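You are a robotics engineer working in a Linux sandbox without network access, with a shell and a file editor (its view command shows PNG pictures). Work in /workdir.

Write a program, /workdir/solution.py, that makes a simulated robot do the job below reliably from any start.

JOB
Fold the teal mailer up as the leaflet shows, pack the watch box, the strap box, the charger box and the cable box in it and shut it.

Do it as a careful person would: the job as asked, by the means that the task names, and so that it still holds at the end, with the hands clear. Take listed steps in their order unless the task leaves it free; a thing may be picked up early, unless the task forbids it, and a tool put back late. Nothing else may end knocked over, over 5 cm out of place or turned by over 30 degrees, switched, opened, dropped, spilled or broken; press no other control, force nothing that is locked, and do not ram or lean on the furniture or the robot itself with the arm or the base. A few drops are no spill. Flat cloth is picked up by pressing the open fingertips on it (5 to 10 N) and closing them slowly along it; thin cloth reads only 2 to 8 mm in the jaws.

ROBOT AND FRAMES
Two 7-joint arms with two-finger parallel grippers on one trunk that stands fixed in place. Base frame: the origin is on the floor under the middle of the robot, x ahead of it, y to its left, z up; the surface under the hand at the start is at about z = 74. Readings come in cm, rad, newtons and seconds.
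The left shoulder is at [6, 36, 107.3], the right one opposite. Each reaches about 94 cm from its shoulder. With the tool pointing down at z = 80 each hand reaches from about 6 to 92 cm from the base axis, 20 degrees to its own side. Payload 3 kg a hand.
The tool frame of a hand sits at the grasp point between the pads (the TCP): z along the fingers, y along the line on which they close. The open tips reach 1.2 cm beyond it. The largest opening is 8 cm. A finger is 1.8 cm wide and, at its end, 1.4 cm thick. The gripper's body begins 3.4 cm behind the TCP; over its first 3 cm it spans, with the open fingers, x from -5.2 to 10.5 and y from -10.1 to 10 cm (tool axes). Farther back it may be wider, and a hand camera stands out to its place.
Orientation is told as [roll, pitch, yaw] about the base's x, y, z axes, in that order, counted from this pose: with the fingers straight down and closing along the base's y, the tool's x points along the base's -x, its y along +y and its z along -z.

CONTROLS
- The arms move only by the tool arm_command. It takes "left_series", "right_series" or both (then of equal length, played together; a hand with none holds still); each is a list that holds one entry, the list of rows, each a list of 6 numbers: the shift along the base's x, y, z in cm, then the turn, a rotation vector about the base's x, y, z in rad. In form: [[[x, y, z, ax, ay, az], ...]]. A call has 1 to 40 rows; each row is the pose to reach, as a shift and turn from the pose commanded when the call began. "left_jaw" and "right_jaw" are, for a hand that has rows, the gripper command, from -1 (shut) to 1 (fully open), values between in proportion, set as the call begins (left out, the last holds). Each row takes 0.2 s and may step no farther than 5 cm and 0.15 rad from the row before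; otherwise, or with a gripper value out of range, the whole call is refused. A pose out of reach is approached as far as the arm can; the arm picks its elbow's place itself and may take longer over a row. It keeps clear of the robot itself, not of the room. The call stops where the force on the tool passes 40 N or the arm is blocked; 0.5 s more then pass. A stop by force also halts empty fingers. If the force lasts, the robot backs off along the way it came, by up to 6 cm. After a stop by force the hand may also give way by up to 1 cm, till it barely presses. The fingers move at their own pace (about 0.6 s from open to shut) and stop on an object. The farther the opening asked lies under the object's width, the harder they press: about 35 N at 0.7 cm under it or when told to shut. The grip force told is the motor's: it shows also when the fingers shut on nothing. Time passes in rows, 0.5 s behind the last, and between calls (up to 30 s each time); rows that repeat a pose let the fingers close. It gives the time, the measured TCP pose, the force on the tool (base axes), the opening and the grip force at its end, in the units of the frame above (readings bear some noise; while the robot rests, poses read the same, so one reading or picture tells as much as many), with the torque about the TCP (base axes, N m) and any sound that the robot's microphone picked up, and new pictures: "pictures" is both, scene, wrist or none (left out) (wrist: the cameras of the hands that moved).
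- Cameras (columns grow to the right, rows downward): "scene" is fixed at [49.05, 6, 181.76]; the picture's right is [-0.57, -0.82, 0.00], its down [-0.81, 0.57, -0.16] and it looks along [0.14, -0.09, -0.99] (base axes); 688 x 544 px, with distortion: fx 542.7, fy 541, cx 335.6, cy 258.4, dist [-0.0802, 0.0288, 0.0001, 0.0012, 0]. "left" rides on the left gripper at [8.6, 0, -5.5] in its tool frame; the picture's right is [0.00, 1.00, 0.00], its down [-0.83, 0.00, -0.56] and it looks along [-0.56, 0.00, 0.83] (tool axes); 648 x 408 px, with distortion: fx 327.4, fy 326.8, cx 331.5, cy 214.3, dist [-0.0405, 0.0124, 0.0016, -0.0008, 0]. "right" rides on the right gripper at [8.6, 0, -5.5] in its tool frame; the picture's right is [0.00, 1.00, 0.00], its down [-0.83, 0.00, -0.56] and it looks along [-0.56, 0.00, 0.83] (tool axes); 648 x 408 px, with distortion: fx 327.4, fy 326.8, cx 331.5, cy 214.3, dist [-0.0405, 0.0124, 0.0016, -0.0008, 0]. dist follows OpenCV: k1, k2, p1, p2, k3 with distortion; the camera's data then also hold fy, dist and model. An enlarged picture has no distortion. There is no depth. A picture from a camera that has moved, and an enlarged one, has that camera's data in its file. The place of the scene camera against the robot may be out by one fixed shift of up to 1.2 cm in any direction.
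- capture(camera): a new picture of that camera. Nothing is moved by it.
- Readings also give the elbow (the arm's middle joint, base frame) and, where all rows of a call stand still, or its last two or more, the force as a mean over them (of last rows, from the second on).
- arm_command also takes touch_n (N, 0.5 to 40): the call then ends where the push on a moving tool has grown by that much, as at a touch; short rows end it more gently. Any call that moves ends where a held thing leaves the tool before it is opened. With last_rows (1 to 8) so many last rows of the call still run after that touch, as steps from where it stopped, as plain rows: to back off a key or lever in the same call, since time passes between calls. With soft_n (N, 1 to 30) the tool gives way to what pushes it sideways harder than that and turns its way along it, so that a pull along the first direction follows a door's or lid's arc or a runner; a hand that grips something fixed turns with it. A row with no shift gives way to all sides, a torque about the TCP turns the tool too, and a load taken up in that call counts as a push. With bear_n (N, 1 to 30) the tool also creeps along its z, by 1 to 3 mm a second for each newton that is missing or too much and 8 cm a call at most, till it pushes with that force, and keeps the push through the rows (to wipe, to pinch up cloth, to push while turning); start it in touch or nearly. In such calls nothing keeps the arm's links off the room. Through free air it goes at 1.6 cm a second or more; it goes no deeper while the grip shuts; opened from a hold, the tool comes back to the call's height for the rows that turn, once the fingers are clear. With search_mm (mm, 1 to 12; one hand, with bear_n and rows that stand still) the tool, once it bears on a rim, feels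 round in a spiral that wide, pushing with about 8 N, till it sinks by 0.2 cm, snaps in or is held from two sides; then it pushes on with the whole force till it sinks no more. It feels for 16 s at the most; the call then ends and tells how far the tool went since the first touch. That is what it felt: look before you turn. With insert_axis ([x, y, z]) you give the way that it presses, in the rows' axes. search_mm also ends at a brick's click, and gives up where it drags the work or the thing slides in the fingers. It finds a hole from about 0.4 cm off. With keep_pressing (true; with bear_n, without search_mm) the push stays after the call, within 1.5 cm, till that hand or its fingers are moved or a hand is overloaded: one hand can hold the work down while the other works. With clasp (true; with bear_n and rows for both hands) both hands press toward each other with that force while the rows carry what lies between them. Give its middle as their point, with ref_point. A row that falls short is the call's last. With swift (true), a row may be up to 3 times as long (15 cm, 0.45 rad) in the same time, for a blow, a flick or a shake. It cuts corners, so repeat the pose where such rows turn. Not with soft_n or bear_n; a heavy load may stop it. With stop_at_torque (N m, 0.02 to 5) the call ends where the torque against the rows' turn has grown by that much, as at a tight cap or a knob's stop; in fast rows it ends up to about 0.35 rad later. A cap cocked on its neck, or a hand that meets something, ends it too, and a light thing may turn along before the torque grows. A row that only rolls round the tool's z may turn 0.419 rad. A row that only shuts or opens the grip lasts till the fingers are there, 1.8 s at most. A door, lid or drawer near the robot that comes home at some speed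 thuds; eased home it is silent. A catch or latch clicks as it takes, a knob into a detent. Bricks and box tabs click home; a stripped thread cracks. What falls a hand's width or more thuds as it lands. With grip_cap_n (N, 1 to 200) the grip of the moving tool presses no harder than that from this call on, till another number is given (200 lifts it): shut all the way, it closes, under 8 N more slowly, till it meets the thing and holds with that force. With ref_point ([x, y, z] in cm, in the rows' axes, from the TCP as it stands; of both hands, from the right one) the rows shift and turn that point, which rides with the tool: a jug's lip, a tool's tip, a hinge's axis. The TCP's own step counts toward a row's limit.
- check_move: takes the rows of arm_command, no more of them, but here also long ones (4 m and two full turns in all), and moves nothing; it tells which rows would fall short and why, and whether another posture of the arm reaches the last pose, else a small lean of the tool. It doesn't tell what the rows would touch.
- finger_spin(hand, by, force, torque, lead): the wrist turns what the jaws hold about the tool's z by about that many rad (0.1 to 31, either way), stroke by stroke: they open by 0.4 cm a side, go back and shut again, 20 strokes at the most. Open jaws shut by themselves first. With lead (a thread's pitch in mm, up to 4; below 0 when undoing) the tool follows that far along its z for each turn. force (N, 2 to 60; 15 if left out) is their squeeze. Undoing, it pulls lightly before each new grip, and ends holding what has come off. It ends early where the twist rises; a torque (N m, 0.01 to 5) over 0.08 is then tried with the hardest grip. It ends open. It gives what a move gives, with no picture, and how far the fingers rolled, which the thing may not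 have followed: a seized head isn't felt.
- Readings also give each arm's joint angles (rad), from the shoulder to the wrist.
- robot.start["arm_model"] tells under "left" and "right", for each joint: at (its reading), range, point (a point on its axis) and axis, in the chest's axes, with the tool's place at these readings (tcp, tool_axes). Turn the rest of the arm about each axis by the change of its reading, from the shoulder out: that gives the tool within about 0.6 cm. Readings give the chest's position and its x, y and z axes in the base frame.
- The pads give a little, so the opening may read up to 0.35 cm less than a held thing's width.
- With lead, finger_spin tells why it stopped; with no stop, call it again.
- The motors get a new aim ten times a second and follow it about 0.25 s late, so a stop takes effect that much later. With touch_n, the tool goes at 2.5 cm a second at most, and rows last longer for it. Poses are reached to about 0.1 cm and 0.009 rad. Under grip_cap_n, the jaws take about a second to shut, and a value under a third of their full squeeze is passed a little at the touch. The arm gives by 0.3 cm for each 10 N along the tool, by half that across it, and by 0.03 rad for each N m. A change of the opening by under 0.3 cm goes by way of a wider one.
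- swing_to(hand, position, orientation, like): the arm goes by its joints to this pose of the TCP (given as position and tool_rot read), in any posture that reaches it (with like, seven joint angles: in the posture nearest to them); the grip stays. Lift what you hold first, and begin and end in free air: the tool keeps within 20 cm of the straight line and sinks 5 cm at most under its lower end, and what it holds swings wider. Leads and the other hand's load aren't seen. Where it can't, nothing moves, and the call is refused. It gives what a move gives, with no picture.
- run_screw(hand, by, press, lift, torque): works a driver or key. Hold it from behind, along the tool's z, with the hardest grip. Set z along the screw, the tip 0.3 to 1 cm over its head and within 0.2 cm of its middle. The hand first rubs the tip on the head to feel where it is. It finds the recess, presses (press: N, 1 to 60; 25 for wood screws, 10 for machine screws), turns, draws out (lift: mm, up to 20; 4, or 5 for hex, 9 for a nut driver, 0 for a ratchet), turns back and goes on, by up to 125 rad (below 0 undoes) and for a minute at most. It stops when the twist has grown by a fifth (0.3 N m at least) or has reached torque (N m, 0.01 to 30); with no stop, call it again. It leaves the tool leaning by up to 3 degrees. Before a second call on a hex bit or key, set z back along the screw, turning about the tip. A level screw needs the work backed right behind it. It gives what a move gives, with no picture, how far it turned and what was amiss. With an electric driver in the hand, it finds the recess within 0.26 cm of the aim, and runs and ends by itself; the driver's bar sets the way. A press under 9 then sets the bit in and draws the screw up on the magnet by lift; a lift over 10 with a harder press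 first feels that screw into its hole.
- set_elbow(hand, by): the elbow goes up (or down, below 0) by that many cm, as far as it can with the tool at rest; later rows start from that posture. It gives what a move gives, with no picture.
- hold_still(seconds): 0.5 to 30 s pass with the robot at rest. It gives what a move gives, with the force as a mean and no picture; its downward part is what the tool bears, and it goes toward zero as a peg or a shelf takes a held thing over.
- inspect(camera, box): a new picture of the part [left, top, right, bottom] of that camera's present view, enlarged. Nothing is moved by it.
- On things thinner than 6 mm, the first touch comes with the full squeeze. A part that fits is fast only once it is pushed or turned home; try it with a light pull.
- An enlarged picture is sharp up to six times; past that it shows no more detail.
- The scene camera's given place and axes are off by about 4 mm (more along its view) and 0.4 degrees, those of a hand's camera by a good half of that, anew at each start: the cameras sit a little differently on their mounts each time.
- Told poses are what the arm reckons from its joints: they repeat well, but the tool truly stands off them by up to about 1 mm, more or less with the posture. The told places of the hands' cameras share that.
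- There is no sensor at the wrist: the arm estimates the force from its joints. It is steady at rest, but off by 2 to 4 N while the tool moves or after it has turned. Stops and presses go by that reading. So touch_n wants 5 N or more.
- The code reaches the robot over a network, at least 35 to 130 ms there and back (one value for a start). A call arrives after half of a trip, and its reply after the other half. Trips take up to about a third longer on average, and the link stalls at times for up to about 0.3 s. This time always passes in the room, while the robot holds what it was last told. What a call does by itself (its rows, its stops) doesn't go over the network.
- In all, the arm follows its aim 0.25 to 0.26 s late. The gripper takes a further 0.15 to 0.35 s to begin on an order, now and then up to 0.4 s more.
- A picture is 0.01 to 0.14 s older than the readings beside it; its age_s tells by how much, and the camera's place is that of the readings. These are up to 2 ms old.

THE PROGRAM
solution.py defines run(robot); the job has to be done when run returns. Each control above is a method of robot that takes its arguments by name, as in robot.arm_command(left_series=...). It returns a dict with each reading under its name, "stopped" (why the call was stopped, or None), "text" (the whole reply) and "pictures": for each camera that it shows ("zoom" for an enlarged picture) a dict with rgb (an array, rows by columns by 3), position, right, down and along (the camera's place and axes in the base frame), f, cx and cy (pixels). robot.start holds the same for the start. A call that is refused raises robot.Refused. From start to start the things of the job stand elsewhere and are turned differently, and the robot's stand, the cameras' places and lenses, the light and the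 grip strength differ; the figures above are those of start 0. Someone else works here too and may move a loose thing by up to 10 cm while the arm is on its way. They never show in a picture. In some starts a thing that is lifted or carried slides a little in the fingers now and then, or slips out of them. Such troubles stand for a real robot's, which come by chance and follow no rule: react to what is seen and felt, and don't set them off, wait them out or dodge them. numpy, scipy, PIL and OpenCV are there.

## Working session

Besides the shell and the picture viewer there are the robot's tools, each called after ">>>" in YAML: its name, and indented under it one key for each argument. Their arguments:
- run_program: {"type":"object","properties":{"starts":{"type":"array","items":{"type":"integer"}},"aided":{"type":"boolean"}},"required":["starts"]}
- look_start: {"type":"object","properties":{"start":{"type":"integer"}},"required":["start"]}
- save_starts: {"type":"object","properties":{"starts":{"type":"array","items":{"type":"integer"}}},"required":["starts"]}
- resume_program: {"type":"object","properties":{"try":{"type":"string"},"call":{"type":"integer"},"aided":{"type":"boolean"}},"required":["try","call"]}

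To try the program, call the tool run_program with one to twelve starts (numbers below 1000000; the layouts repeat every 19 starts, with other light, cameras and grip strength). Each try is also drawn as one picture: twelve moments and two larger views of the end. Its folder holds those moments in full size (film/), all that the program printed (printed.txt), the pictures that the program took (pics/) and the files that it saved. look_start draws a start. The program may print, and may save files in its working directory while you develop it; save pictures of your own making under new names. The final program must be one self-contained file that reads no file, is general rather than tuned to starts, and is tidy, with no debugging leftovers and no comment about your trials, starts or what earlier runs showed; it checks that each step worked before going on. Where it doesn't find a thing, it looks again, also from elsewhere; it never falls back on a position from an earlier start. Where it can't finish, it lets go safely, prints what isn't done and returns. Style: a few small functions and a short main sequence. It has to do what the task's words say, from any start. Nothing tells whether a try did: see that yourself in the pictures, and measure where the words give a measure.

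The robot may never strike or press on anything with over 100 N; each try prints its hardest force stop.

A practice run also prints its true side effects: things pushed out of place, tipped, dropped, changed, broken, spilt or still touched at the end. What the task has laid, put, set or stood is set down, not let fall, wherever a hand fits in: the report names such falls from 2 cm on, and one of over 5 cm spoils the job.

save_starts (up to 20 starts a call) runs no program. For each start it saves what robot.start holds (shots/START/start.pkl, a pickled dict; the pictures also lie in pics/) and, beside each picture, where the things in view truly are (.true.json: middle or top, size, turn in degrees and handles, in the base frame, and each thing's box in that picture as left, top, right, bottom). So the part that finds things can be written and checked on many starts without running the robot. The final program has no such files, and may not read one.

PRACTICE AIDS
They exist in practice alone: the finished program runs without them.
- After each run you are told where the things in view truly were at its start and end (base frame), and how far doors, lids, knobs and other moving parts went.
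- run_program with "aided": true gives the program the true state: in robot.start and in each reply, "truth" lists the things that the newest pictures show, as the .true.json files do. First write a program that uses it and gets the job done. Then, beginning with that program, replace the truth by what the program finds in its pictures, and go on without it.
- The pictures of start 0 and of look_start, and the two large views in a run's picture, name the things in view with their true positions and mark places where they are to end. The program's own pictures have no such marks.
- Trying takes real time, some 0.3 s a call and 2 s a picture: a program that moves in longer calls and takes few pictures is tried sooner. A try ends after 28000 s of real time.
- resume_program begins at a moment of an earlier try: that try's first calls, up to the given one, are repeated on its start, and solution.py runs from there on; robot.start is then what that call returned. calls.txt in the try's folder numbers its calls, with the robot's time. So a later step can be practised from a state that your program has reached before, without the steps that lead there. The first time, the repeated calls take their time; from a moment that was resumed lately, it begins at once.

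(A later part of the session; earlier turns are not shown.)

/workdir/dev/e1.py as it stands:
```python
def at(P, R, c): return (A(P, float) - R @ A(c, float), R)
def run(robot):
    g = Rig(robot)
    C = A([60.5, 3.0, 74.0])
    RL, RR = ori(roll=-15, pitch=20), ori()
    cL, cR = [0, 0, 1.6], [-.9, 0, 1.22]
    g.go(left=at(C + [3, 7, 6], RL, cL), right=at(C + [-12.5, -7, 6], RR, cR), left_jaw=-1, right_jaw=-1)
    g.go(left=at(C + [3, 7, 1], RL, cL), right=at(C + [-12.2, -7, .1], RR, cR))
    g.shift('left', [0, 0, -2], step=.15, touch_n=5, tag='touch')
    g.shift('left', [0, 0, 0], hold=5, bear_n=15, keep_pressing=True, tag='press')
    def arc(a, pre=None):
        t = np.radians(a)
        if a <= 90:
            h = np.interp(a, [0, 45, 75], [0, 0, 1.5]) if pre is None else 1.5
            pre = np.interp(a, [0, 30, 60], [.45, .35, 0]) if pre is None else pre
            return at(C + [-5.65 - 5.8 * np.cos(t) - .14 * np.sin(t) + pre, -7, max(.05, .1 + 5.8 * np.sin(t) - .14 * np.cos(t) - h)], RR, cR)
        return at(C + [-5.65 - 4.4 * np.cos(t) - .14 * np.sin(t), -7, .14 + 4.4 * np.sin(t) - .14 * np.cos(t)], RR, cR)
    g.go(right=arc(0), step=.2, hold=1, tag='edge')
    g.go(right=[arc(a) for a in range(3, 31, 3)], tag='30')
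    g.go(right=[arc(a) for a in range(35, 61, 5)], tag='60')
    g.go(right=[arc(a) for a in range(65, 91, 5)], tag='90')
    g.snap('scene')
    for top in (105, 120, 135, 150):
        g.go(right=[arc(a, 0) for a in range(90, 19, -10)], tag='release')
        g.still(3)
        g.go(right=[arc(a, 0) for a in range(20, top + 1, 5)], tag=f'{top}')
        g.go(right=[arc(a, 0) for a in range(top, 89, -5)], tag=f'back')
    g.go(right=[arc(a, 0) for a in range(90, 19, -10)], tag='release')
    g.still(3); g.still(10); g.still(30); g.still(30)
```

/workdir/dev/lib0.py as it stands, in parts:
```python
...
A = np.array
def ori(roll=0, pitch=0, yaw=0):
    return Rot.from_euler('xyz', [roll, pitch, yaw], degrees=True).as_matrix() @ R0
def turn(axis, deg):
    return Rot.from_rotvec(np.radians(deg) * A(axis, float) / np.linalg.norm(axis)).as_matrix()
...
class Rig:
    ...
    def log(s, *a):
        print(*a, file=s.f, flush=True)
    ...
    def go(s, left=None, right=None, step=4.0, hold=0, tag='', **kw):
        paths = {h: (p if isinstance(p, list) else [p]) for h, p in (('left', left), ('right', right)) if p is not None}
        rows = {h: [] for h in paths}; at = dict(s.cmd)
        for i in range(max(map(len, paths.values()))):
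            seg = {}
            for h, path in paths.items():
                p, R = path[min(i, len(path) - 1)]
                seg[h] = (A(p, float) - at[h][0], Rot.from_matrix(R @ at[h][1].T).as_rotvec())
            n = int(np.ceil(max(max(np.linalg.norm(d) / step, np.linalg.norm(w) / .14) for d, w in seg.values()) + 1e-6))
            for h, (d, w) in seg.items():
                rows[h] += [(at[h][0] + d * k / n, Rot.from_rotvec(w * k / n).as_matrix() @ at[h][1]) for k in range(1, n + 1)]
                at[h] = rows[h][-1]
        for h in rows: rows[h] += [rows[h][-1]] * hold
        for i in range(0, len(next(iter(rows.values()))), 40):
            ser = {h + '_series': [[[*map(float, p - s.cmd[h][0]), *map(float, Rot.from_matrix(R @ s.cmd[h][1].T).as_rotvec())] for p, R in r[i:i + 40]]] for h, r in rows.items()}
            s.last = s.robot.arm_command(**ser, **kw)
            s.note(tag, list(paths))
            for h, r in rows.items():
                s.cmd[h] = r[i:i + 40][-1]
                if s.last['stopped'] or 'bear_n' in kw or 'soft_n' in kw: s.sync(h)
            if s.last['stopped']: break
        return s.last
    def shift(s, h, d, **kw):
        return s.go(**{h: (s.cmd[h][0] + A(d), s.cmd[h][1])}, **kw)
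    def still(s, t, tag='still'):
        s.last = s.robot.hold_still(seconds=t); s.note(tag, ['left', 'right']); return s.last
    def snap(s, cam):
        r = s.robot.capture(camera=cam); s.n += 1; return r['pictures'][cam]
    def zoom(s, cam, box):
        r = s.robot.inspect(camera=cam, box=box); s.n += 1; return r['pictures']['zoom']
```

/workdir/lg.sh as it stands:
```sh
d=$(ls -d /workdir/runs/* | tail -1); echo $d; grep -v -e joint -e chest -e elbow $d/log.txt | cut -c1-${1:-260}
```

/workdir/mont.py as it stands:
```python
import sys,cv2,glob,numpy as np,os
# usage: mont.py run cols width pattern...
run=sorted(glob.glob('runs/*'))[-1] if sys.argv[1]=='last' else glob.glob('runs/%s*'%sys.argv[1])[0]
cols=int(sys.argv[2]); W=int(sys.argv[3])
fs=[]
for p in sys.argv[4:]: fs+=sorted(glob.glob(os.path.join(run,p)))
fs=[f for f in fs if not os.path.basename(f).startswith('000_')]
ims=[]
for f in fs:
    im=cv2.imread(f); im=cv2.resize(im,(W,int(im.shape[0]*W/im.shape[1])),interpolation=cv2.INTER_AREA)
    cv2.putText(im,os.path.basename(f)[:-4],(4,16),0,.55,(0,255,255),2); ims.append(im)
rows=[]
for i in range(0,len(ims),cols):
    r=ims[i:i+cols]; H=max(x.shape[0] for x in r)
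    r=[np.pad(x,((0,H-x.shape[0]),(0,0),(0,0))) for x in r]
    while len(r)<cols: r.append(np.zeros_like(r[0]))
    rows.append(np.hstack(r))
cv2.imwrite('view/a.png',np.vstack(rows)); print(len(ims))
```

```bash
cd /workdir; sh lg.sh
```

```text
/workdir/runs/006_start0
#1  t=2.1 L p=[64.02, 10.37, 81.43] F=[-2.1, 0.7, -0.8] w=0.0 R p=[47.04, -3.98, 81.17] F=[1.1, 0.3, 0.6] w=0.0 ||  M=[60.5, 3.0, 74.1] -90.0 tilt0
#2  t=3.1 L p=[64.04, 10.35, 76.51] F=[-3.9, 0.9, 1.0] w=0.0 R p=[47.32, -3.97, 75.4] F=[0.6, 1.6, 0.3] w=0.0 ||  M=[60.5, 3.0, 74.1] -90.0 tilt0
#3 touch t=5.1 L p=[64.1, 10.38, 76.01] F=[4.0, -1.3, 0.5] w=0.0 STOP:stopped in row 7 (left hand): the force on the tool changed by as much as was asked; the commanded pose now li ||  M=[60.5, 3.0, 74.1] -90.0 tilt0
#4 press t=6.8 L p=[64.08, 10.36, 75.76] F=[3.5, 6.2, 13.8] w=0.0 ||  M=[60.5, 3.0, 74.1] -90.0 tilt0
#5 edge t=9.0 R p=[48.43, -4.09, 75.32] F=[-4.5, -0.7, 0.6] w=0.0 ||  M=[60.6, 2.9, 74.1] -89.0 tilt0
#6 30 t=11.6 R p=[49.13, -4.0, 78.17] F=[-1.0, -0.8, 0.5] w=0.0 || f=1 M=[60.7, 2.9, 74.1] -89.0 tilt0
#7 60 t=13.4 R p=[50.81, -4.03, 79.54] F=[-2.1, 1.9, -0.2] w=0.0 || f=1 M=[60.7, 2.9, 74.1] -89.0 tilt0
#8 90 t=15.2 R p=[53.73, -4.01, 79.71] F=[-0.7, 1.5, -1.4] w=0.0 || f=1 M=[60.7, 2.9, 74.1] -89.0 tilt0
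#10 release t=17.4 R p=[48.31, -4.03, 75.64] F=[-0.3, 0.5, 0.0] w=0.0 || f=1 M=[60.7, 2.9, 74.1] -89.0 tilt0
#11 still t=21.0 L p=[64.05, 10.27, 75.76] F=[3.9, 2.0, 13.7] w=0.0 R p=[48.34, -4.03, 75.68] F=[0.0, 0.6, -0.2] w=0.0 || f=1 M=[60.7, 2.9, 74.1] -89.0 tilt0
#12 105 t=25.2 R p=[54.92, -4.01, 79.64] F=[-1.9, 1.6, -0.4] w=0.0 || f=1 M=[60.7, 2.8, 74.1] -89.0 tilt0
#13 back t=26.6 R p=[53.76, -4.0, 79.7] F=[0.5, 0.2, 1.1] w=0.0 || f=1 M=[60.7, 2.8, 74.1] -89.0 tilt0
#14 release t=28.8 R p=[48.34, -4.08, 75.75] F=[-0.8, 0.3, 0.2] w=0.0 || f=1 M=[60.6, 2.8, 74.1] -89.0 tilt0
#15 still t=32.3 L p=[64.05, 10.23, 75.76] F=[1.5, 4.3, 15.0] w=0.0 R p=[48.36, -4.07, 75.74] F=[-0.4, 0.6, 0.0] w=0.0 || f=1 M=[60.6, 2.8, 74.1] -89.0 tilt0
#16 120 t=37.1 R p=[55.97, -4.02, 79.27] F=[-1.2, 2.2, 0.8] w=0.0 || f=1 M=[60.6, 2.8, 74.1] -89.0 tilt0
#17 back t=39.1 R p=[53.74, -4.01, 79.71] F=[-0.4, 2.8, 0.9] w=0.0 || f=1 M=[60.6, 2.8, 74.1] -89.0 tilt0
#18 release t=41.3 R p=[48.36, -4.03, 75.73] F=[-0.6, 0.7, 0.7] w=0.0 || f=1 M=[60.6, 2.8, 74.1] -89.0 tilt0
#19 still t=44.9 L p=[64.04, 10.21, 75.76] F=[2.9, 2.7, 15.3] w=0.0 R p=[48.33, -4.04, 75.71] F=[-0.7, 0.7, 0.5] w=0.0 || f=1 M=[60.6, 2.8, 74.1] -89.0 tilt0
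#20 135 t=50.2 R p=[56.9, -4.03, 78.63] F=[0.3, -0.6, -0.6] w=0.0 ||  M=[60.6, 2.8, 74.1] -89.0 tilt0
#21 back t=52.8 R p=[53.76, -4.0, 79.66] F=[-0.6, 0.7, 0.6] w=0.0 ||  M=[60.6, 2.8, 74.1] -89.0 tilt0
#22 release t=55.0 R p=[48.4, -4.05, 75.72] F=[-0.2, 0.9, 1.2] w=0.0 ||  M=[60.6, 2.8, 74.1] -89.0 tilt0
#23 still t=58.6 L p=[64.05, 10.18, 75.74] F=[4.6, 2.5, 15.2] w=0.0 R p=[48.33, -4.01, 75.71] F=[0.1, 0.1, 1.3] w=0.0 ||  M=[60.6, 2.8, 74.1] -89.0 tilt0
#24 150 t=64.5 R p=[57.56, -4.02, 77.69] F=[0.3, 0.7, -0.1] w=0.0 ||  M=[60.6, 2.8, 74.1] -89.0 tilt0
#25 back t=67.9 R p=[53.76, -3.99, 79.66] F=[0.0, 0.3, -0.3] w=0.0 ||  M=[60.6, 2.8, 74.1] -89.0 tilt0
#26 release t=70.1 R p=[48.32, -4.07, 75.72] F=[-1.6, -0.6, 0.3] w=0.0 ||  M=[60.6, 2.8, 74.1] -89.0 tilt0
#27 still t=73.6 L p=[64.04, 10.17, 75.74] F=[3.0, 1.8, 14.9] w=0.0 R p=[48.34, -4.07, 75.74] F=[-1.3, -0.6, 0.1] w=0.0 ||  M=[60.6, 2.8, 74.1] -89.0 tilt0
#28 still t=84.2 L p=[64.04, 10.16, 75.74] F=[3.1, 1.6, 15.2] w=0.0 R p=[48.34, -4.07, 75.74] F=[-0.5, -1.6, -0.1] w=0.0 ||  M=[60.6, 2.8, 74.1] -89.0 tilt0
#29 still t=114.8 L p=[64.03, 10.14, 75.74] F=[3.2, -0.8, 14.4] w=0.0 R p=[48.34, -4.08, 75.74] F=[-0.1, -0.6, -0.6] w=0.0 ||  M=[60.6, 2.8, 74.1] -89.0 tilt0
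#30 still t=145.3 L p=[64.0, 10.13, 75.73] F=[1.5, 0.7, 15.6] w=0.0 R p=[48.34, -4.08, 75.74] F=[-0.2, -0.6, -0.8] w=0.0 ||  M=[60.6, 2.8, 74.1] -89.0 tilt0
```

```bash
cd /workdir; python3 mont.py last 2 688 'pics/*scene.png' 'film/11*'
```

```text
2
```

View /workdir/view/a.png

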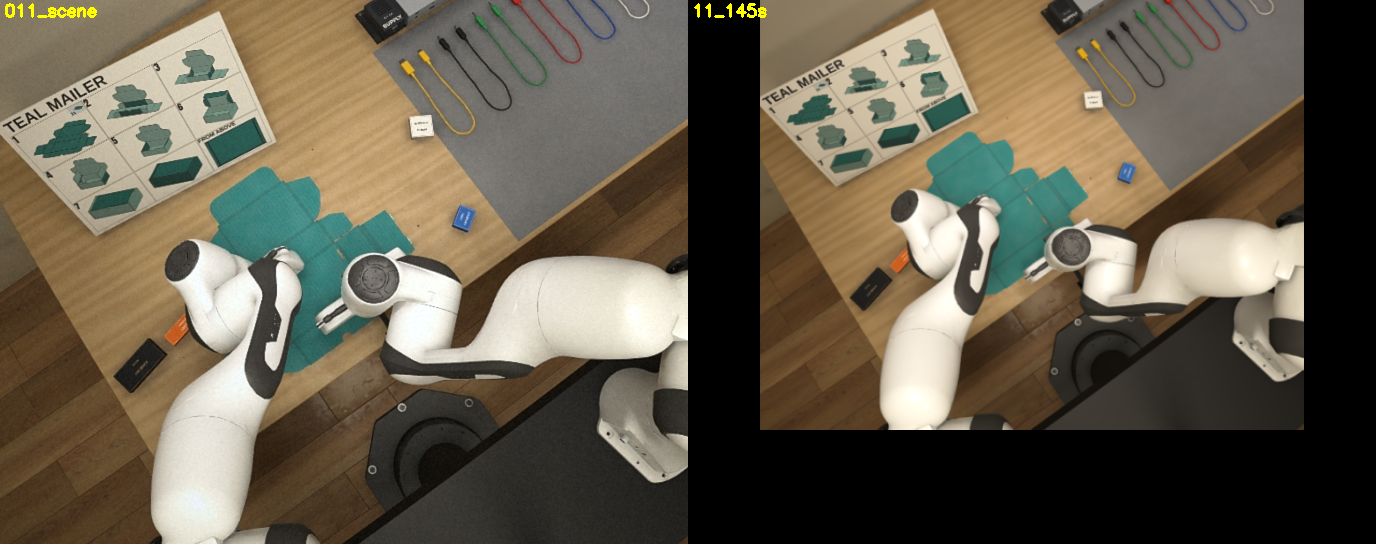

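```bash
cd /workdir; python3 - <<'EOF'
s=open('dev/e1.py').read()
s=s.replace("RL, RR = ori(roll=-15, pitch=20), ori()","RL, RR = turn([1,0,0],-30) @ ori(yaw=-90), ori()")
s=s.replace("cL, cR = [0, 0, 1.6]","cL, cR = [.9, 0, 1.22]")
s=s.replace("[3, 7, 6]","[8, 6, 6]").replace("[3, 7, 1]","[8, 6, .8]").replace("left_jaw=-1","left_jaw=1").replace("-7,","-3,")
s=s.replace("g.shift('left', [0, 0, -2], step=.15, touch_n=5, tag='touch')","g.go(left=at(C + [8, 6, -.15], RL, cL), step=.3, tag='down')")
s=s.replace("    g.shift('left', [0, 0, 0], hold=5, bear_n=15, keep_pressing=True, tag='press')\n","")
s=s.replace("(105, 120, 135, 150)","(105, 120)")
s=s.replace("g.still(3); g.still(10); g.still(30); g.still(30)","""g.still(3)
    g.shift('left',[0,0,2]); g.shift('left',[8,0,0]); g.shift('left',[0,0,-2],step=.5)
    for top in (135, 150, 165):
        g.go(right=[arc(a, 0) for a in range(20, top + 1, 5)], tag=f'{top}')
        g.go(right=[arc(a, 0) for a in range(top, 19, -10)], tag=f'back')
        g.still(3)
    g.still(10); g.still(30)""")
open('dev/e1.py','w').write(s)
EOF
cat dev/lib0.py dev/e1.py > solution.py
```

```text
(no output)
```

>>> run_program:
  starts: [0]
  aided: true

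```text
start 0: the program ran to its end; ended at 127 s after 32 calls; force stops 1, the hardest at 40 N; side effects: post box back is still touched; post box lid is still touched; picture: runs/007_start0/film.png
truly, at the start (base frame, cm): teal mailer middle [60.5, 3.0, 74.1], turned -90.0 degrees; watch box middle [68.0, 39.3, 74.9], turned 104.0 degrees; teal mailer inside top [60.9, 3.0, 74.3], turned -90.0 degrees; strap box middle [69.9, 27.1, 74.8], turned 104.0 degrees; charger box middle [76.2, -34.9, 74.9], turned -120.0 degrees; cable box middle [55.4, -30.4, 74.8], turned 123.0 degrees; teal mailer left inner wall middle [60.5, 21.7, 74.1], turned to 0.0 degrees (shut 90.0, open 0.0); teal mailer left wall top middle [60.5, 18.5, 74.1], turned to 0.0 degrees (shut 90.0, open 0.0); teal mailer left outer wall middle [60.5, 15.3, 74.1], turned to -0.0 degrees (shut 90.0, open 0.0); teal mailer left back ear middle [68.9, 14.5, 74.1], turned to 0.0 degrees (shut 90.0, open 0.0); teal mailer right inner wall middle [60.5, -15.7, 74.1], turned to 0.0 degrees (shut 90.0, open 0.0); teal mailer left front ear middle [52.1, 14.5, 74.1], turned to -0.0 degrees (shut 90.0, open 0.0); teal mailer right wall top middle [60.5, -12.5, 74.1], turned to 0.0 degrees (shut 90.0, open 0.0); teal mailer right front ear middle [52.1, -8.5, 74.1], turned to -0.0 degrees (shut 90.0, open 0.0); teal mailer left lid wing middle [77.5, 13.3, 74.1], turned to 0.0 degrees (shut 90.0, open 0.0); teal mailer right outer wall middle [60.5, -9.3, 74.1], turned to -0.0 degrees (shut 90.0, open 0.0)
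truly, at the end (base frame, cm): teal mailer middle [60.8, 3.0, 74.2], turned -90.0 degrees; watch box middle [68.0, 39.3, 74.9], turned 104.0 degrees; teal mailer inside top [61.2, 3.0, 74.3], turned -90.0 degrees; strap box middle [69.9, 27.1, 74.8], turned 104.0 degrees; charger box middle [76.2, -34.9, 74.9], turned -120.0 degrees; cable box middle [55.4, -30.4, 74.8], turned 123.0 degrees; teal mailer left lid wing middle [77.8, 13.5, 74.2], turned to 0.1 degrees (shut 90.0, open 0.0); teal mailer front wall middle [52.3, 3.0, 74.2], turned to 1.0 degrees (shut 90.0, open 0.0); teal mailer lid middle [77.7, 3.1, 74.1], turned to 0.0 degrees (shut 90.0, open 0.0); teal mailer back wall middle [69.3, 3.1, 74.1], turned to -0.0 degrees (shut 90.0, open 0.0); teal mailer right front ear middle [52.4, -8.5, 74.2], turned to -0.0 degrees (shut 90.0, open 0.0); teal mailer left back ear middle [69.1, 14.6, 74.2], turned to 0.1 degrees (shut 90.0, open 0.0); teal mailer tuck flap middle [85.7, 3.2, 74.2], turned to 0.0 degrees (shut 90.0, open 0.0); teal mailer left front ear middle [52.3, 14.5, 74.2], turned to -0.0 degrees (shut 90.0, open 0.0); teal mailer right outer wall middle [60.8, -9.2, 74.2], turned to -0.0 degrees (shut 90.0, open 0.0); teal mailer right lid wing middle [77.9, -7.2, 74.2], turned to 0.0 degrees (shut 90.0, open 0.0)
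truly, parts that move: teal mailer left inner wall turns from 90 (shut) to 0 (open) degrees: 0 at the start, 0 to 0 on the way, -0 at the end; teal mailer left wall top turns from 90 (shut) to 0 (open) degrees: 0 at the start, 0 to 0 on the way, -0 at the end; teal mailer left outer wall turns from 90 (shut) to 0 (open) degrees: -0 at the start, -0 to -0 on the way, 0 at the end; teal mailer left back ear turns from 90 (shut) to 0 (open) degrees: 0 at the start, 0 to 0.1 on the way, 0.1 at the end; teal mailer right inner wall turns from 90 (shut) to 0 (open) degrees: 0 at the start, 0 to 0 on the way, 0 at the end; teal mailer left front ear turns from 90 (shut) to 0 (open) degrees: -0 at the start, -0 to -0 on the way, -0 at the end; teal mailer right wall top turns from 90 (shut) to 0 (open) degrees: 0 at the start, 0 to 0 on the way, -0 at the end; teal mailer right front ear turns from 90 (shut) to 0 (open) degrees: -0 at the start, -0 to -0 on the way, -0 at the end
```

```bash
cd /workdir; sh lg.sh
```

```text
/workdir/runs/007_start0
#1  t=3.0 L p=[68.49, 8.79, 81.56] F=[-0.9, 3.3, 0.9] w=7.99 R p=[47.09, 0.02, 81.28] F=[0.8, 0.9, 0.3] w=0.0 ||  M=[60.5, 3.0, 74.1] -90.0 tilt0
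#2  t=4.3 L p=[68.39, 8.74, 76.24] F=[0.3, 4.6, 0.9] w=7.99 R p=[47.39, -0.06, 75.27] F=[-0.5, 1.5, 1.3] w=0.79 STOP:stopped in row 2 (right hand): the force on the tool passed its limit at 40 N (the readings are from after the ||  M=[60.5, 3.0, 74.1] -90.0 ti
#3 down t=5.5 L p=[68.55, 8.87, 75.79] F=[-2.5, 5.2, 7.3] w=7.99 ||  M=[60.5, 3.0, 74.1] -90.0 tilt0
#4 edge t=7.7 R p=[48.47, 0.0, 75.32] F=[-3.0, -0.9, 1.9] w=0.0 ||  M=[60.7, 3.1, 74.1] -90.0 tilt0
#5 30 t=10.3 R p=[49.23, -0.03, 78.11] F=[-1.2, 0.5, 0.0] w=0.0 || f=1 M=[60.7, 3.0, 74.1] -90.0 tilt0
#6 60 t=12.0 R p=[50.93, -0.03, 79.5] F=[-0.8, -0.4, -0.1] w=0.0 || f=1 M=[60.7, 3.0, 74.1] -90.0 tilt0
#7 90 t=13.8 R p=[53.74, -0.04, 79.64] F=[0.0, 0.8, -0.4] w=0.0 || f=1 M=[60.7, 3.0, 74.1] -90.0 tilt0
#9 release t=16.2 R p=[48.42, -0.0, 75.74] F=[1.6, 0.4, 0.5] w=0.0 || f=1 M=[60.7, 3.0, 74.1] -90.0 tilt0
#10 still t=19.7 L p=[68.66, 8.95, 75.79] F=[1.0, 1.6, 6.9] w=7.99 R p=[48.42, -0.0, 75.75] F=[1.7, 0.1, 0.6] w=0.0 || f=1 M=[60.7, 3.0, 74.1] -90.0 tilt0
#11 105 t=23.9 R p=[54.9, -0.01, 79.66] F=[-0.5, 2.7, 1.0] w=0.0 || f=1 M=[60.7, 3.0, 74.1] -90.0 tilt0
#12 back t=25.3 R p=[53.75, -0.06, 79.63] F=[-0.8, 1.6, -0.4] w=0.0 || f=1 M=[60.7, 3.0, 74.1] -90.0 tilt0
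#13 release t=27.5 R p=[48.44, 0.0, 75.75] F=[-1.0, 0.5, 0.7] w=0.0 || f=1 M=[60.7, 3.0, 74.1] -90.0 tilt0
#14 still t=31.0 L p=[68.66, 8.95, 75.79] F=[-1.1, 3.8, 7.0] w=7.99 R p=[48.46, -0.04, 75.7] F=[-0.4, 0.8, 0.5] w=0.0 || f=1 M=[60.7, 3.0, 74.1] -90.0 tilt0
#15 120 t=35.8 R p=[56.01, -0.02, 79.23] F=[-0.4, 0.3, -0.7] w=0.0 || f=1 M=[60.7, 3.0, 74.1] -90.0 tilt0
#16 back t=37.8 R p=[53.76, 0.01, 79.64] F=[0.5, 0.8, 0.9] w=0.0 || f=1 M=[60.7, 3.0, 74.1] -90.0 tilt0
#17 release t=40.0 R p=[48.41, 0.02, 75.69] F=[0.3, 1.1, 1.5] w=0.0 || f=1 M=[60.7, 3.0, 74.1] -90.0 tilt0
#18 still t=43.5 L p=[68.66, 8.95, 75.79] F=[0.8, 3.1, 7.8] w=7.99 R p=[48.42, 0.01, 75.71] F=[0.3, 1.1, 1.1] w=0.0 || f=1 M=[60.7, 3.0, 74.1] -90.0 tilt0
#19  t=44.5 L p=[68.53, 8.89, 77.41] F=[0.3, 1.8, 0.1] w=7.99 || f=1 M=[60.7, 3.0, 74.2] -90.0 tilt0
#20  t=45.6 L p=[76.49, 8.91, 77.29] F=[0.8, 4.1, 1.2] w=7.99 || f=1 M=[60.7, 3.0, 74.2] -90.0 tilt0
#21  t=47.2 L p=[76.6, 8.95, 75.78] F=[-4.2, 4.7, 8.6] w=7.99 || f=1 M=[60.8, 3.0, 74.2] -90.0 tilt0
#22 135 t=52.6 R p=[56.97, -0.03, 78.54] F=[-1.9, 1.0, 1.4] w=0.0 || f=1 M=[60.8, 3.0, 74.2] -90.0 tilt0
#23 back t=55.6 R p=[48.6, -0.06, 76.13] F=[0.4, -1.1, 0.3] w=0.0 || f=1 M=[60.8, 3.0, 74.2] -90.0 tilt0
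#24 still t=59.2 L p=[76.61, 8.94, 75.78] F=[-1.2, 4.2, 8.6] w=7.99 R p=[48.62, -0.05, 76.15] F=[0.5, -1.2, 0.7] w=0.0 || f=1 M=[60.8, 3.0, 74.2] -90.0 tilt0
#25 150 t=65.2 R p=[57.71, -0.01, 77.67] F=[-0.6, 1.4, 0.3] w=0.0 || f=1 M=[60.8, 3.0, 74.2] -90.0 tilt0
#26 back t=68.5 R p=[48.41, -0.04, 75.74] F=[-0.8, 1.6, -0.5] w=0.0 || f=1 M=[60.8, 3.0, 74.2] -90.0 tilt0
#27 still t=72.1 L p=[76.62, 8.94, 75.78] F=[-2.1, 2.6, 7.1] w=7.99 R p=[48.4, -0.07, 75.66] F=[-1.3, 1.7, -0.6] w=0.0 || f=1 M=[60.8, 3.0, 74.2] -90.0 tilt0
#28 165 t=78.7 R p=[58.12, 0.01, 76.59] F=[0.1, 0.7, -0.2] w=0.0 || f=1 M=[60.8, 3.0, 74.2] -90.0 tilt0
#29 back t=82.3 R p=[48.61, 0.0, 76.19] F=[-0.2, -0.9, -0.8] w=0.0 || f=1 M=[60.8, 3.0, 74.2] -90.0 tilt0
#30 still t=85.8 L p=[76.62, 8.94, 75.78] F=[-1.7, 2.9, 7.7] w=7.99 R p=[48.59, 0.0, 76.19] F=[0.0, -2.0, -0.6] w=0.0 || f=1 M=[60.8, 3.0, 74.2] -90.0 tilt0
#31 still t=96.4 L p=[76.63, 8.94, 75.78] F=[-1.9, 3.4, 7.3] w=7.99 R p=[48.6, 0.0, 76.19] F=[0.1, -1.7, -0.4] w=0.0 || f=1 M=[60.8, 3.0, 74.2] -90.0 tilt0
#32 still t=127.0 L p=[76.63, 8.94, 75.78] F=[-0.5, 3.5, 7.0] w=7.99 R p=[48.6, 0.0, 76.19] F=[-0.1, -1.0, -0.8] w=0.0 || f=1 M=[60.8, 3.0, 74.2] -90.0 tilt0
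```

```bash
cd /workdir; python3 - <<'EOF'
s=open('dev/lib0.py').read()
a=s.index("        rows = {h: [] for h in paths}; at = dict(s.cmd)")
b=s.index("        for h in rows: rows[h] += [rows[h][-1]] * hold")
s=s[:a]+'''        n = max(map(len, paths.values()))
        knots = {h: [s.cmd[h]] + [(A(q[0], float), q[1]) for q in p] + [(A(p[-1][0], float), p[-1][1])] * (n - len(p)) for h, p in paths.items()}
        spin = {h: [Rot.from_matrix(b[1] @ a[1].T).as_rotvec() for a, b in zip(k, k[1:])] for h, k in knots.items()}
        size = [max(max(np.linalg.norm(k[i + 1][0] - k[i][0]), np.linalg.norm(spin[h][i]) * min(step, 4) / .13 if step >= 1 else np.linalg.norm(spin[h][i]) * 8) for h, k in knots.items()) + 1e-6 for i in range(n)]
        ends = np.r_[0, np.cumsum(size)]
        m = 1
        while True:
            pace = np.minimum(step, .5 * np.minimum(np.arange(1, m + 1) * 2, np.arange(m, 0, -1) ** 1.5))
            if pace.sum() >= ends[-1]: break
            m += 1
        rows = {h: [] for h in paths}
        for u in np.interp(np.cumsum(pace) / pace.sum() * ends[-1], ends, np.arange(n + 1)):
            i = min(int(u), n - 1); f = u - i
            for h, k in knots.items():
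                rows[h].append((k[i][0] + f * (k[i + 1][0] - k[i][0]), Rot.from_rotvec(f * spin[h][i]).as_matrix() @ k[i][1]))
'''+s[b:]
s+='''
def at(P, R, c): return (A(P, float) - R @ A(c, float), R)
'''
open('dev/lib0.py','w').write(s)
s=open('dev/e1.py').read()
s=s.replace("[8, 6, -.15]","[8, 6, -.9]").replace("[.45, .35, 0]","[.8, .6, 0]")
s=s.replace("g.shift('left',[0,0,2]); g.shift('left',[8,0,0]); g.shift('left',[0,0,-2],step=.5)","g.shift('left',[0,0,3]); g.shift('left',[8,0,0]); g.shift('left',[0,0,-3],step=.5)")
s=s.replace("tag='30'","step=.4, tag='30'").replace("tag='60'","step=.6, tag='60'").replace("tag='90'","step=.6, tag='90'").replace("tag=f'{top}'","step=.7, tag=f'{top}'").replace("tag='release'","step=1, tag='release'").replace("tag=f'back'","step=1, tag='back'")
s=s.replace("    g.snap('scene')\n","    g.snap('right')\n")
open('dev/e1.py','w').write(s)
EOF
sed -i 's/ M={x\[.centre.\]} {x\[.yaw.\]} tilt{x\[.tilt.\]}/ M={x["centre"][0]},{x["centre"][1]},{x["yaw"]:.0f}" + (f" tilt{x["tilt"]}" if x["tilt"] else "") + f"/' dev/lib0.py; cat dev/lib0.py dev/e1.py > solution.py; python3 -c "import solution"
```

```text
(no output)
```

>>> run_program:
  starts: [0]
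  aided: true

```text
start 0: the program ran to its end; ended at 120 s after 32 calls; force stops 0; side effects: post box back is still touched; post box lid is still touched; picture: runs/008_start0/film.png
truly, at the start (base frame, cm): teal mailer middle [60.5, 3.0, 74.1], turned -90.0 degrees; watch box middle [68.0, 39.3, 74.9], turned 104.0 degrees; teal mailer inside top [60.9, 3.0, 74.3], turned -90.0 degrees; strap box middle [69.9, 27.1, 74.8], turned 104.0 degrees; charger box middle [76.2, -34.9, 74.9], turned -120.0 degrees; cable box middle [55.4, -30.4, 74.8], turned 123.0 degrees; teal mailer left inner wall middle [60.5, 21.7, 74.1], turned to 0.0 degrees (shut 90.0, open 0.0); teal mailer left wall top middle [60.5, 18.5, 74.1], turned to 0.0 degrees (shut 90.0, open 0.0); teal mailer left outer wall middle [60.5, 15.3, 74.1], turned to -0.0 degrees (shut 90.0, open 0.0); teal mailer left back ear middle [68.9, 14.5, 74.1], turned to 0.0 degrees (shut 90.0, open 0.0); teal mailer right inner wall middle [60.5, -15.7, 74.1], turned to 0.0 degrees (shut 90.0, open 0.0); teal mailer left front ear middle [52.1, 14.5, 74.1], turned to -0.0 degrees (shut 90.0, open 0.0); teal mailer right wall top middle [60.5, -12.5, 74.1], turned to 0.0 degrees (shut 90.0, open 0.0); teal mailer right front ear middle [52.1, -8.5, 74.1], turned to -0.0 degrees (shut 90.0, open 0.0); teal mailer left lid wing middle [77.5, 13.3, 74.1], turned to 0.0 degrees (shut 90.0, open 0.0); teal mailer right outer wall middle [60.5, -9.3, 74.1], turned to -0.0 degrees (shut 90.0, open 0.0)
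truly, at the end (base frame, cm): teal mailer middle [60.9, 3.0, 74.2], turned -90.0 degrees; watch box middle [68.0, 39.3, 74.9], turned 104.0 degrees; teal mailer inside top [61.3, 3.0, 74.3], turned -90.0 degrees; strap box middle [69.9, 27.1, 74.8], turned 104.0 degrees; charger box middle [76.2, -34.9, 74.9], turned -120.0 degrees; cable box middle [55.4, -30.4, 74.8], turned 123.0 degrees; teal mailer left lid wing middle [77.9, 13.4, 74.2], turned to 0.4 degrees (shut 90.0, open 0.0); teal mailer front wall middle [52.4, 2.9, 74.2], turned to -0.0 degrees (shut 90.0, open 0.0); teal mailer lid middle [77.9, 3.1, 74.1], turned to 0.1 degrees (shut 90.0, open 0.0); teal mailer back wall middle [69.5, 3.0, 74.1], turned to -0.1 degrees (shut 90.0, open 0.0); teal mailer left back ear middle [69.2, 14.5, 74.2], turned to 0.2 degrees (shut 90.0, open 0.0); teal mailer right front ear middle [52.6, -8.6, 74.2], turned to -0.0 degrees (shut 90.0, open 0.0); teal mailer tuck flap middle [85.9, 3.2, 74.2], turned to 0.1 degrees (shut 90.0, open 0.0); teal mailer left front ear middle [52.4, 14.4, 74.1], turned to 0.0 degrees (shut 90.0, open 0.0); teal mailer right outer wall middle [61.0, -9.3, 74.2], turned to -0.0 degrees (shut 90.0, open 0.0); teal mailer right lid wing middle [78.0, -7.2, 74.2], turned to 0.1 degrees (shut 90.0, open 0.0)
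truly, parts that move: teal mailer left inner wall turns from 90 (shut) to 0 (open) degrees: 0 at the start, 0 to 0 on the way, -0 at the end; teal mailer left wall top turns from 90 (shut) to 0 (open) degrees: 0 at the start, 0 to 0 on the way, -0 at the end; teal mailer left outer wall turns from 90 (shut) to 0 (open) degrees: -0 at the start, -0 to 0.3 on the way, 0.2 at the end; teal mailer left back ear turns from 90 (shut) to 0 (open) degrees: 0 at the start, 0 to 0.2 on the way, 0.2 at the end; teal mailer right inner wall turns from 90 (shut) to 0 (open) degrees: 0 at the start, 0 to 0 on the way, 0 at the end; teal mailer left front ear turns from 90 (shut) to 0 (open) degrees: -0 at the start, -0 to -0 on the way, 0 at the end; teal mailer right wall top turns from 90 (shut) to 0 (open) degrees: 0 at the start, 0 to 0 on the way, -0 at the end; teal mailer right front ear turns from 90 (shut) to 0 (open) degrees: -0 at the start, -0 to -0 on the way, -0 at the end
```

```bash
cd /workdir; sh lg.sh
```

```text
/workdir/runs/008_start0
#1  t=3.9 L p=[68.5, 8.83, 81.52] F=[-0.9, 5.0, 0.8] w=7.99 R p=[47.1, -0.01, 81.27] F=[-0.1, 0.6, -0.5] w=0.0 ||  M=60.5,3.0,-90
#2  t=5.5 L p=[68.5, 8.8, 76.31] F=[0.8, 3.3, 0.2] w=7.99 R p=[47.42, 0.02, 75.29] F=[-2.1, -0.9, 0.8] w=0.0 ||  M=60.5,3.0,-90
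#3 down t=7.3 L p=[68.61, 8.82, 75.75] F=[-6.8, 5.3, 23.8] w=7.99 ||  M=60.5,3.0,-90
#4 edge t=9.7 R p=[48.54, -0.03, 75.24] F=[-10.2, -2.4, 3.0] w=0.0 ||  M=60.8,3.0,-90
#5 30 t=11.8 R p=[49.45, -0.01, 78.14] F=[-0.8, -0.9, 0.2] w=0.0 ||  M=60.9,2.9,-89
#6 60 t=13.2 R p=[50.9, 0.01, 79.6] F=[-1.1, 1.4, 0.5] w=0.0 ||  M=60.9,2.9,-89
#7 90 t=15.0 R p=[53.76, -0.01, 79.66] F=[0.5, 1.6, -1.3] w=0.0 ||  M=60.9,2.9,-89
#9 release t=17.3 R p=[48.46, -0.01, 75.67] F=[-0.1, 0.5, 0.6] w=0.0 ||  M=60.9,2.9,-89
#10 still t=20.8 L p=[68.87, 8.86, 75.75] F=[-1.4, 2.7, 22.6] w=7.99 R p=[48.43, -0.01, 75.7] F=[0.3, 0.8, 0.3] w=0.0 ||  M=60.9,2.9,-89
#11 105 t=24.0 R p=[54.88, -0.05, 79.67] F=[-0.5, 3.0, 1.5] w=0.0 ||  M=60.9,2.9,-89
#12 back t=25.0 R p=[53.75, -0.01, 79.59] F=[-0.5, 2.1, 0.3] w=0.0 ||  M=60.9,2.9,-89
#13 release t=27.2 R p=[48.42, 0.05, 75.71] F=[-1.5, 0.4, 0.5] w=0.0 ||  M=60.9,2.9,-89
#14 still t=30.7 L p=[68.87, 8.86, 75.75] F=[-1.2, 4.2, 22.4] w=7.99 R p=[48.42, 0.05, 75.73] F=[-1.0, 0.4, 0.3] w=0.0 ||  M=60.9,2.9,-89
#15 120 t=34.1 R p=[56.0, -0.01, 79.25] F=[-1.9, 0.2, -0.9] w=0.0 ||  M=60.9,2.9,-89
#16 back t=35.3 R p=[53.78, -0.03, 79.66] F=[-1.4, 0.8, -1.1] w=0.0 ||  M=60.9,2.9,-89
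#17 release t=37.5 R p=[48.44, 0.01, 75.68] F=[0.0, 0.6, 1.6] w=0.0 ||  M=60.9,2.9,-89
#18 still t=41.0 L p=[68.87, 8.86, 75.75] F=[0.1, 3.3, 23.4] w=7.99 R p=[48.41, 0.01, 75.71] F=[0.6, 1.2, 1.8] w=0.0 ||  M=60.9,2.9,-89
#19  t=42.4 L p=[68.51, 8.79, 77.61] F=[2.2, 3.2, -0.3] w=7.99 ||  M=60.7,3.0,-89
#20  t=44.2 L p=[76.44, 8.79, 77.54] F=[0.1, 4.5, 1.6] w=7.99 ||  M=60.7,3.0,-89
#21  t=46.2 L p=[76.64, 8.84, 75.76] F=[-4.9, 4.4, 22.7] w=7.99 ||  M=60.9,3.0,-89
#22 135 t=50.0 R p=[56.87, -0.02, 78.58] F=[-0.1, -0.6, -0.6] w=0.0 ||  M=60.9,3.0,-89
#23 back t=52.7 R p=[48.56, -0.0, 76.18] F=[-1.1, 0.5, 1.1] w=0.0 ||  M=60.9,3.0,-89
#24 still t=56.3 L p=[76.66, 8.83, 75.76] F=[-5.9, 5.6, 22.3] w=7.99 R p=[48.57, -0.0, 76.2] F=[-0.9, 0.2, 0.6] w=0.0 ||  M=60.9,3.0,-89
#25 150 t=60.5 R p=[57.62, -0.07, 77.67] F=[-0.5, 0.1, -0.4] w=0.0 ||  M=60.9,3.0,-89
#26 back t=63.6 R p=[48.37, 0.0, 75.68] F=[-0.1, 0.3, -0.4] w=0.0 ||  M=60.9,3.0,-89
#27 still t=67.2 L p=[76.67, 8.83, 75.76] F=[-5.5, 4.4, 22.2] w=7.99 R p=[48.37, 0.0, 75.7] F=[0.3, 0.3, -0.2] w=0.0 ||  M=60.9,3.0,-89
#28 165 t=71.8 R p=[58.15, -0.0, 76.67] F=[-1.4, 0.5, -0.3] w=0.0 ||  M=60.9,3.0,-89
#29 back t=74.9 R p=[48.56, 0.03, 76.13] F=[0.5, 0.6, 0.0] w=0.0 ||  M=60.9,3.0,-89
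#30 still t=78.5 L p=[76.68, 8.83, 75.76] F=[-4.9, 4.5, 22.4] w=7.99 R p=[48.59, 0.01, 76.14] F=[0.4, 0.5, -0.1] w=0.0 ||  M=60.9,3.0,-89
#31 still t=89.1 L p=[76.69, 8.82, 75.76] F=[-4.4, 4.4, 22.3] w=7.99 R p=[48.59, 0.01, 76.14] F=[0.9, -0.5, -0.4] w=0.0 ||  M=60.9,3.0,-90
#32 still t=119.6 L p=[76.7, 8.8, 75.75] F=[-4.3, 4.8, 20.6] w=7.99 R p=[48.59, 0.01, 76.14] F=[0.8, 0.3, -0.4] w=0.0 ||  M=60.9,3.0,-90
```

```bash
cd /workdir; cat > dev/e2.py <<'EOF'
def run(robot):
    g = Rig(robot)
    C = A([60.5, 3.0, 74.0])
    RR = ori(); cR = [-.9, 0, 1.22]
    def arc(a, pre=.9):
        t = np.radians(a)
        return at(C + [-5.65 - 5.8 * np.cos(t) - .14 * np.sin(t) + pre, -3, .05 + 5.8 * np.sin(t)], RR, cR)
    g.go(right=arc(0), step=.2, hold=2, tag='edge')
    g.zoom('right', [220, 250, 440, 400])
    for a in (1,2,3,4,6,8,10,12,15,18,21,24,27,30,35,40):
        g.go(right=arc(a), step=.2, hold=2, tag=f'{a}')
EOF
cat dev/lib0.py dev/e2.py > solution.py
```

```text
(no output)
```

>>> resume_program:
  try: "008_start0"
  call: 3
  aided: true

```text
start 0: the program ran to its end; ended at 32 s after 18 calls; force stops 0; side effects: post box is still touched; post box lid is still touched; picture: runs/009_start0/film.png
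truly, at the start (base frame, cm): teal mailer middle [60.5, 3.0, 74.1], turned -90.0 degrees; watch box middle [68.0, 39.3, 74.9], turned 104.0 degrees; teal mailer inside top [60.9, 3.0, 74.3], turned -90.0 degrees; strap box middle [69.9, 27.1, 74.8], turned 104.0 degrees; charger box middle [76.2, -34.9, 74.9], turned -120.0 degrees; cable box middle [55.4, -30.4, 74.8], turned 123.0 degrees; teal mailer left inner wall middle [60.5, 21.7, 74.1], turned to 0.0 degrees (shut 90.0, open 0.0); teal mailer left wall top middle [60.5, 18.5, 74.1], turned to 0.0 degrees (shut 90.0, open 0.0); teal mailer left outer wall middle [60.5, 15.3, 74.1], turned to -0.0 degrees (shut 90.0, open 0.0); teal mailer left back ear middle [68.9, 14.5, 74.1], turned to 0.0 degrees (shut 90.0, open 0.0); teal mailer right inner wall middle [60.5, -15.7, 74.1], turned to 0.0 degrees (shut 90.0, open 0.0); teal mailer left front ear middle [52.1, 14.5, 74.1], turned to -0.0 degrees (shut 90.0, open 0.0); teal mailer right wall top middle [60.5, -12.5, 74.1], turned to 0.0 degrees (shut 90.0, open 0.0); teal mailer right front ear middle [52.1, -8.5, 74.1], turned to -0.0 degrees (shut 90.0, open 0.0); teal mailer left lid wing middle [77.5, 13.3, 74.1], turned to 0.0 degrees (shut 90.0, open 0.0); teal mailer right outer wall middle [60.5, -9.3, 74.1], turned to -0.0 degrees (shut 90.0, open 0.0)
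truly, at the end (base frame, cm): teal mailer middle [61.0, 2.9, 74.1], turned -89.0 degrees; watch box middle [68.0, 39.3, 74.9], turned 104.0 degrees; teal mailer inside top [61.4, 2.9, 74.3], turned -89.0 degrees; strap box middle [69.9, 27.1, 74.8], turned 104.0 degrees; charger box middle [76.2, -34.9, 74.9], turned -120.0 degrees; cable box middle [55.4, -30.4, 74.8], turned 123.0 degrees; teal mailer left back ear middle [69.2, 14.5, 74.2], turned to 0.1 degrees (shut 90.0, open 0.0); teal mailer front wall middle [52.4, 2.8, 74.2], turned to -0.0 degrees (shut 90.0, open 0.0); teal mailer back wall middle [69.5, 3.1, 74.1], turned to -0.0 degrees (shut 90.0, open 0.0); teal mailer left lid wing middle [77.8, 13.5, 74.2], turned to 0.1 degrees (shut 90.0, open 0.0); teal mailer right front ear middle [52.7, -8.7, 74.2], turned to 0.0 degrees (shut 90.0, open 0.0); teal mailer left outer wall middle [60.8, 15.2, 74.2], turned to 0.0 degrees (shut 90.0, open 0.0); teal mailer lid middle [77.9, 3.2, 74.1], turned to 0.0 degrees (shut 90.0, open 0.0); teal mailer left wall top middle [60.7, 18.4, 74.2], turned to -0.0 degrees (shut 90.0, open 0.0); teal mailer right outer wall middle [61.2, -9.3, 74.2], turned to 0.1 degrees (shut 90.0, open 0.0); teal mailer left front ear middle [52.4, 14.3, 74.2], turned to 0.0 degrees (shut 90.0, open 0.0)
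truly, parts that move: teal mailer left inner wall turns from 90 (shut) to 0 (open) degrees: 0 at the start, 0 to 0 on the way, -0 at the end; teal mailer left wall top turns from 90 (shut) to 0 (open) degrees: 0 at the start, 0 to 0 on the way, -0 at the end; teal mailer left outer wall turns from 90 (shut) to 0 (open) degrees: -0 at the start, -0 to -0 on the way, 0 at the end; teal mailer left back ear turns from 90 (shut) to 0 (open) degrees: 0 at the start, 0 to 0.1 on the way, 0.1 at the end; teal mailer right inner wall turns from 90 (shut) to 0 (open) degrees: 0 at the start, 0 to 0 on the way, 0 at the end; teal mailer left front ear turns from 90 (shut) to 0 (open) degrees: -0 at the start, -0 to -0 on the way, 0 at the end; teal mailer right wall top turns from 90 (shut) to 0 (open) degrees: 0 at the start, 0 to 0 on the way, 0 at the end; teal mailer right front ear turns from 90 (shut) to 0 (open) degrees: -0 at the start, -0 to -0 on the way, 0 at the end
```

```bash
cd /workdir; sh lg.sh
```

```text
/workdir/runs/009_start0
#1 edge t=10.1 R p=[48.54, -0.02, 75.25] F=[-12.3, -2.5, 3.8] w=0.0 ||  M=60.8,3.0,-90
#3 1 t=11.3 R p=[48.58, -0.04, 75.26] F=[-11.1, -2.2, 1.7] w=0.0 ||  M=60.8,3.0,-90
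#4 2 t=12.5 R p=[48.63, -0.11, 75.29] F=[-10.2, -1.8, -0.5] w=0.0 ||  M=60.9,2.9,-89
#5 3 t=13.7 R p=[48.64, -0.11, 75.32] F=[-9.6, -1.6, -0.8] w=0.0 || f=1 M=60.9,2.9,-89
#6 4 t=14.9 R p=[48.66, -0.12, 75.46] F=[-8.6, -1.8, -0.9] w=0.0 || f=2 M=60.9,2.9,-89
#7 6 t=16.2 R p=[48.7, -0.11, 75.64] F=[-7.3, -2.0, -0.9] w=0.0 || f=4 M=60.9,2.9,-89
#8 8 t=17.6 R p=[48.73, -0.1, 75.88] F=[-7.2, -1.3, -1.0] w=0.0 || f=6 M=60.9,2.9,-89
#9 10 t=19.0 R p=[48.74, -0.04, 76.06] F=[-6.9, -1.3, -0.7] w=0.0 || f=7 M=60.9,2.9,-89
#10 12 t=20.4 R p=[48.77, -0.01, 76.25] F=[-5.9, 0.0, -1.7] w=0.0 || f=8 M=60.9,2.9,-89
#11 15 t=21.8 R p=[49.22, 0.01, 76.75] F=[0.6, 1.3, -1.6] w=0.0 ||  M=61.0,2.9,-89
#12 18 t=23.1 R p=[49.22, -0.02, 77.02] F=[1.0, 0.7, -1.3] w=0.0 ||  M=61.0,2.9,-89
#13 21 t=24.5 R p=[49.33, -0.05, 77.33] F=[0.4, 2.2, -0.1] w=0.0 ||  M=61.0,2.9,-89
#14 24 t=25.9 R p=[49.48, 0.01, 77.56] F=[-0.3, 1.6, -0.6] w=0.0 ||  M=61.0,2.9,-89
#15 27 t=27.3 R p=[49.54, -0.0, 77.84] F=[0.1, 1.5, -0.5] w=0.0 ||  M=61.0,2.9,-89
#16 30 t=28.7 R p=[49.75, -0.01, 78.14] F=[0.2, 0.1, -0.2] w=0.0 ||  M=61.0,2.9,-89
#17 35 t=30.2 R p=[49.97, -0.03, 78.56] F=[0.7, 1.1, -1.0] w=0.0 ||  M=61.0,2.9,-89
#18 40 t=31.8 R p=[50.26, -0.03, 78.95] F=[1.1, 1.0, -0.4] w=0.0 ||  M=61.0,2.9,-89
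```

```bash
cd /workdir
cat > dev/e2.py <<'EOF'
def run(robot):
    g = Rig(robot)
    C = A([60.5, 3.0, 74.0])
    RR = ori(); cR = [-.9, 0, 1.22]
    g.shift('left', [0, 0, -1.4], step=.3, tag='press')
    g.go(right=at(C + [-11.0, -3, 0], RR, cR), step=.3, tag='edge')
    kw = dict(bear_n=16, insert_axis=[1, 0, 0])
    r = g.shift('right', [0, 0, 0], hold=2, tag='bear', **kw); g.log(r['text'])
    for i in range(6):
        g.shift('right', [0, 0, .6], step=.3, tag='up', **kw)
        if abs(g.last['right_force'][0]) < 5: break
    g.still(1)
EOF
cat dev/lib0.py dev/e2.py > solution.py
```

```text
(no output)
```

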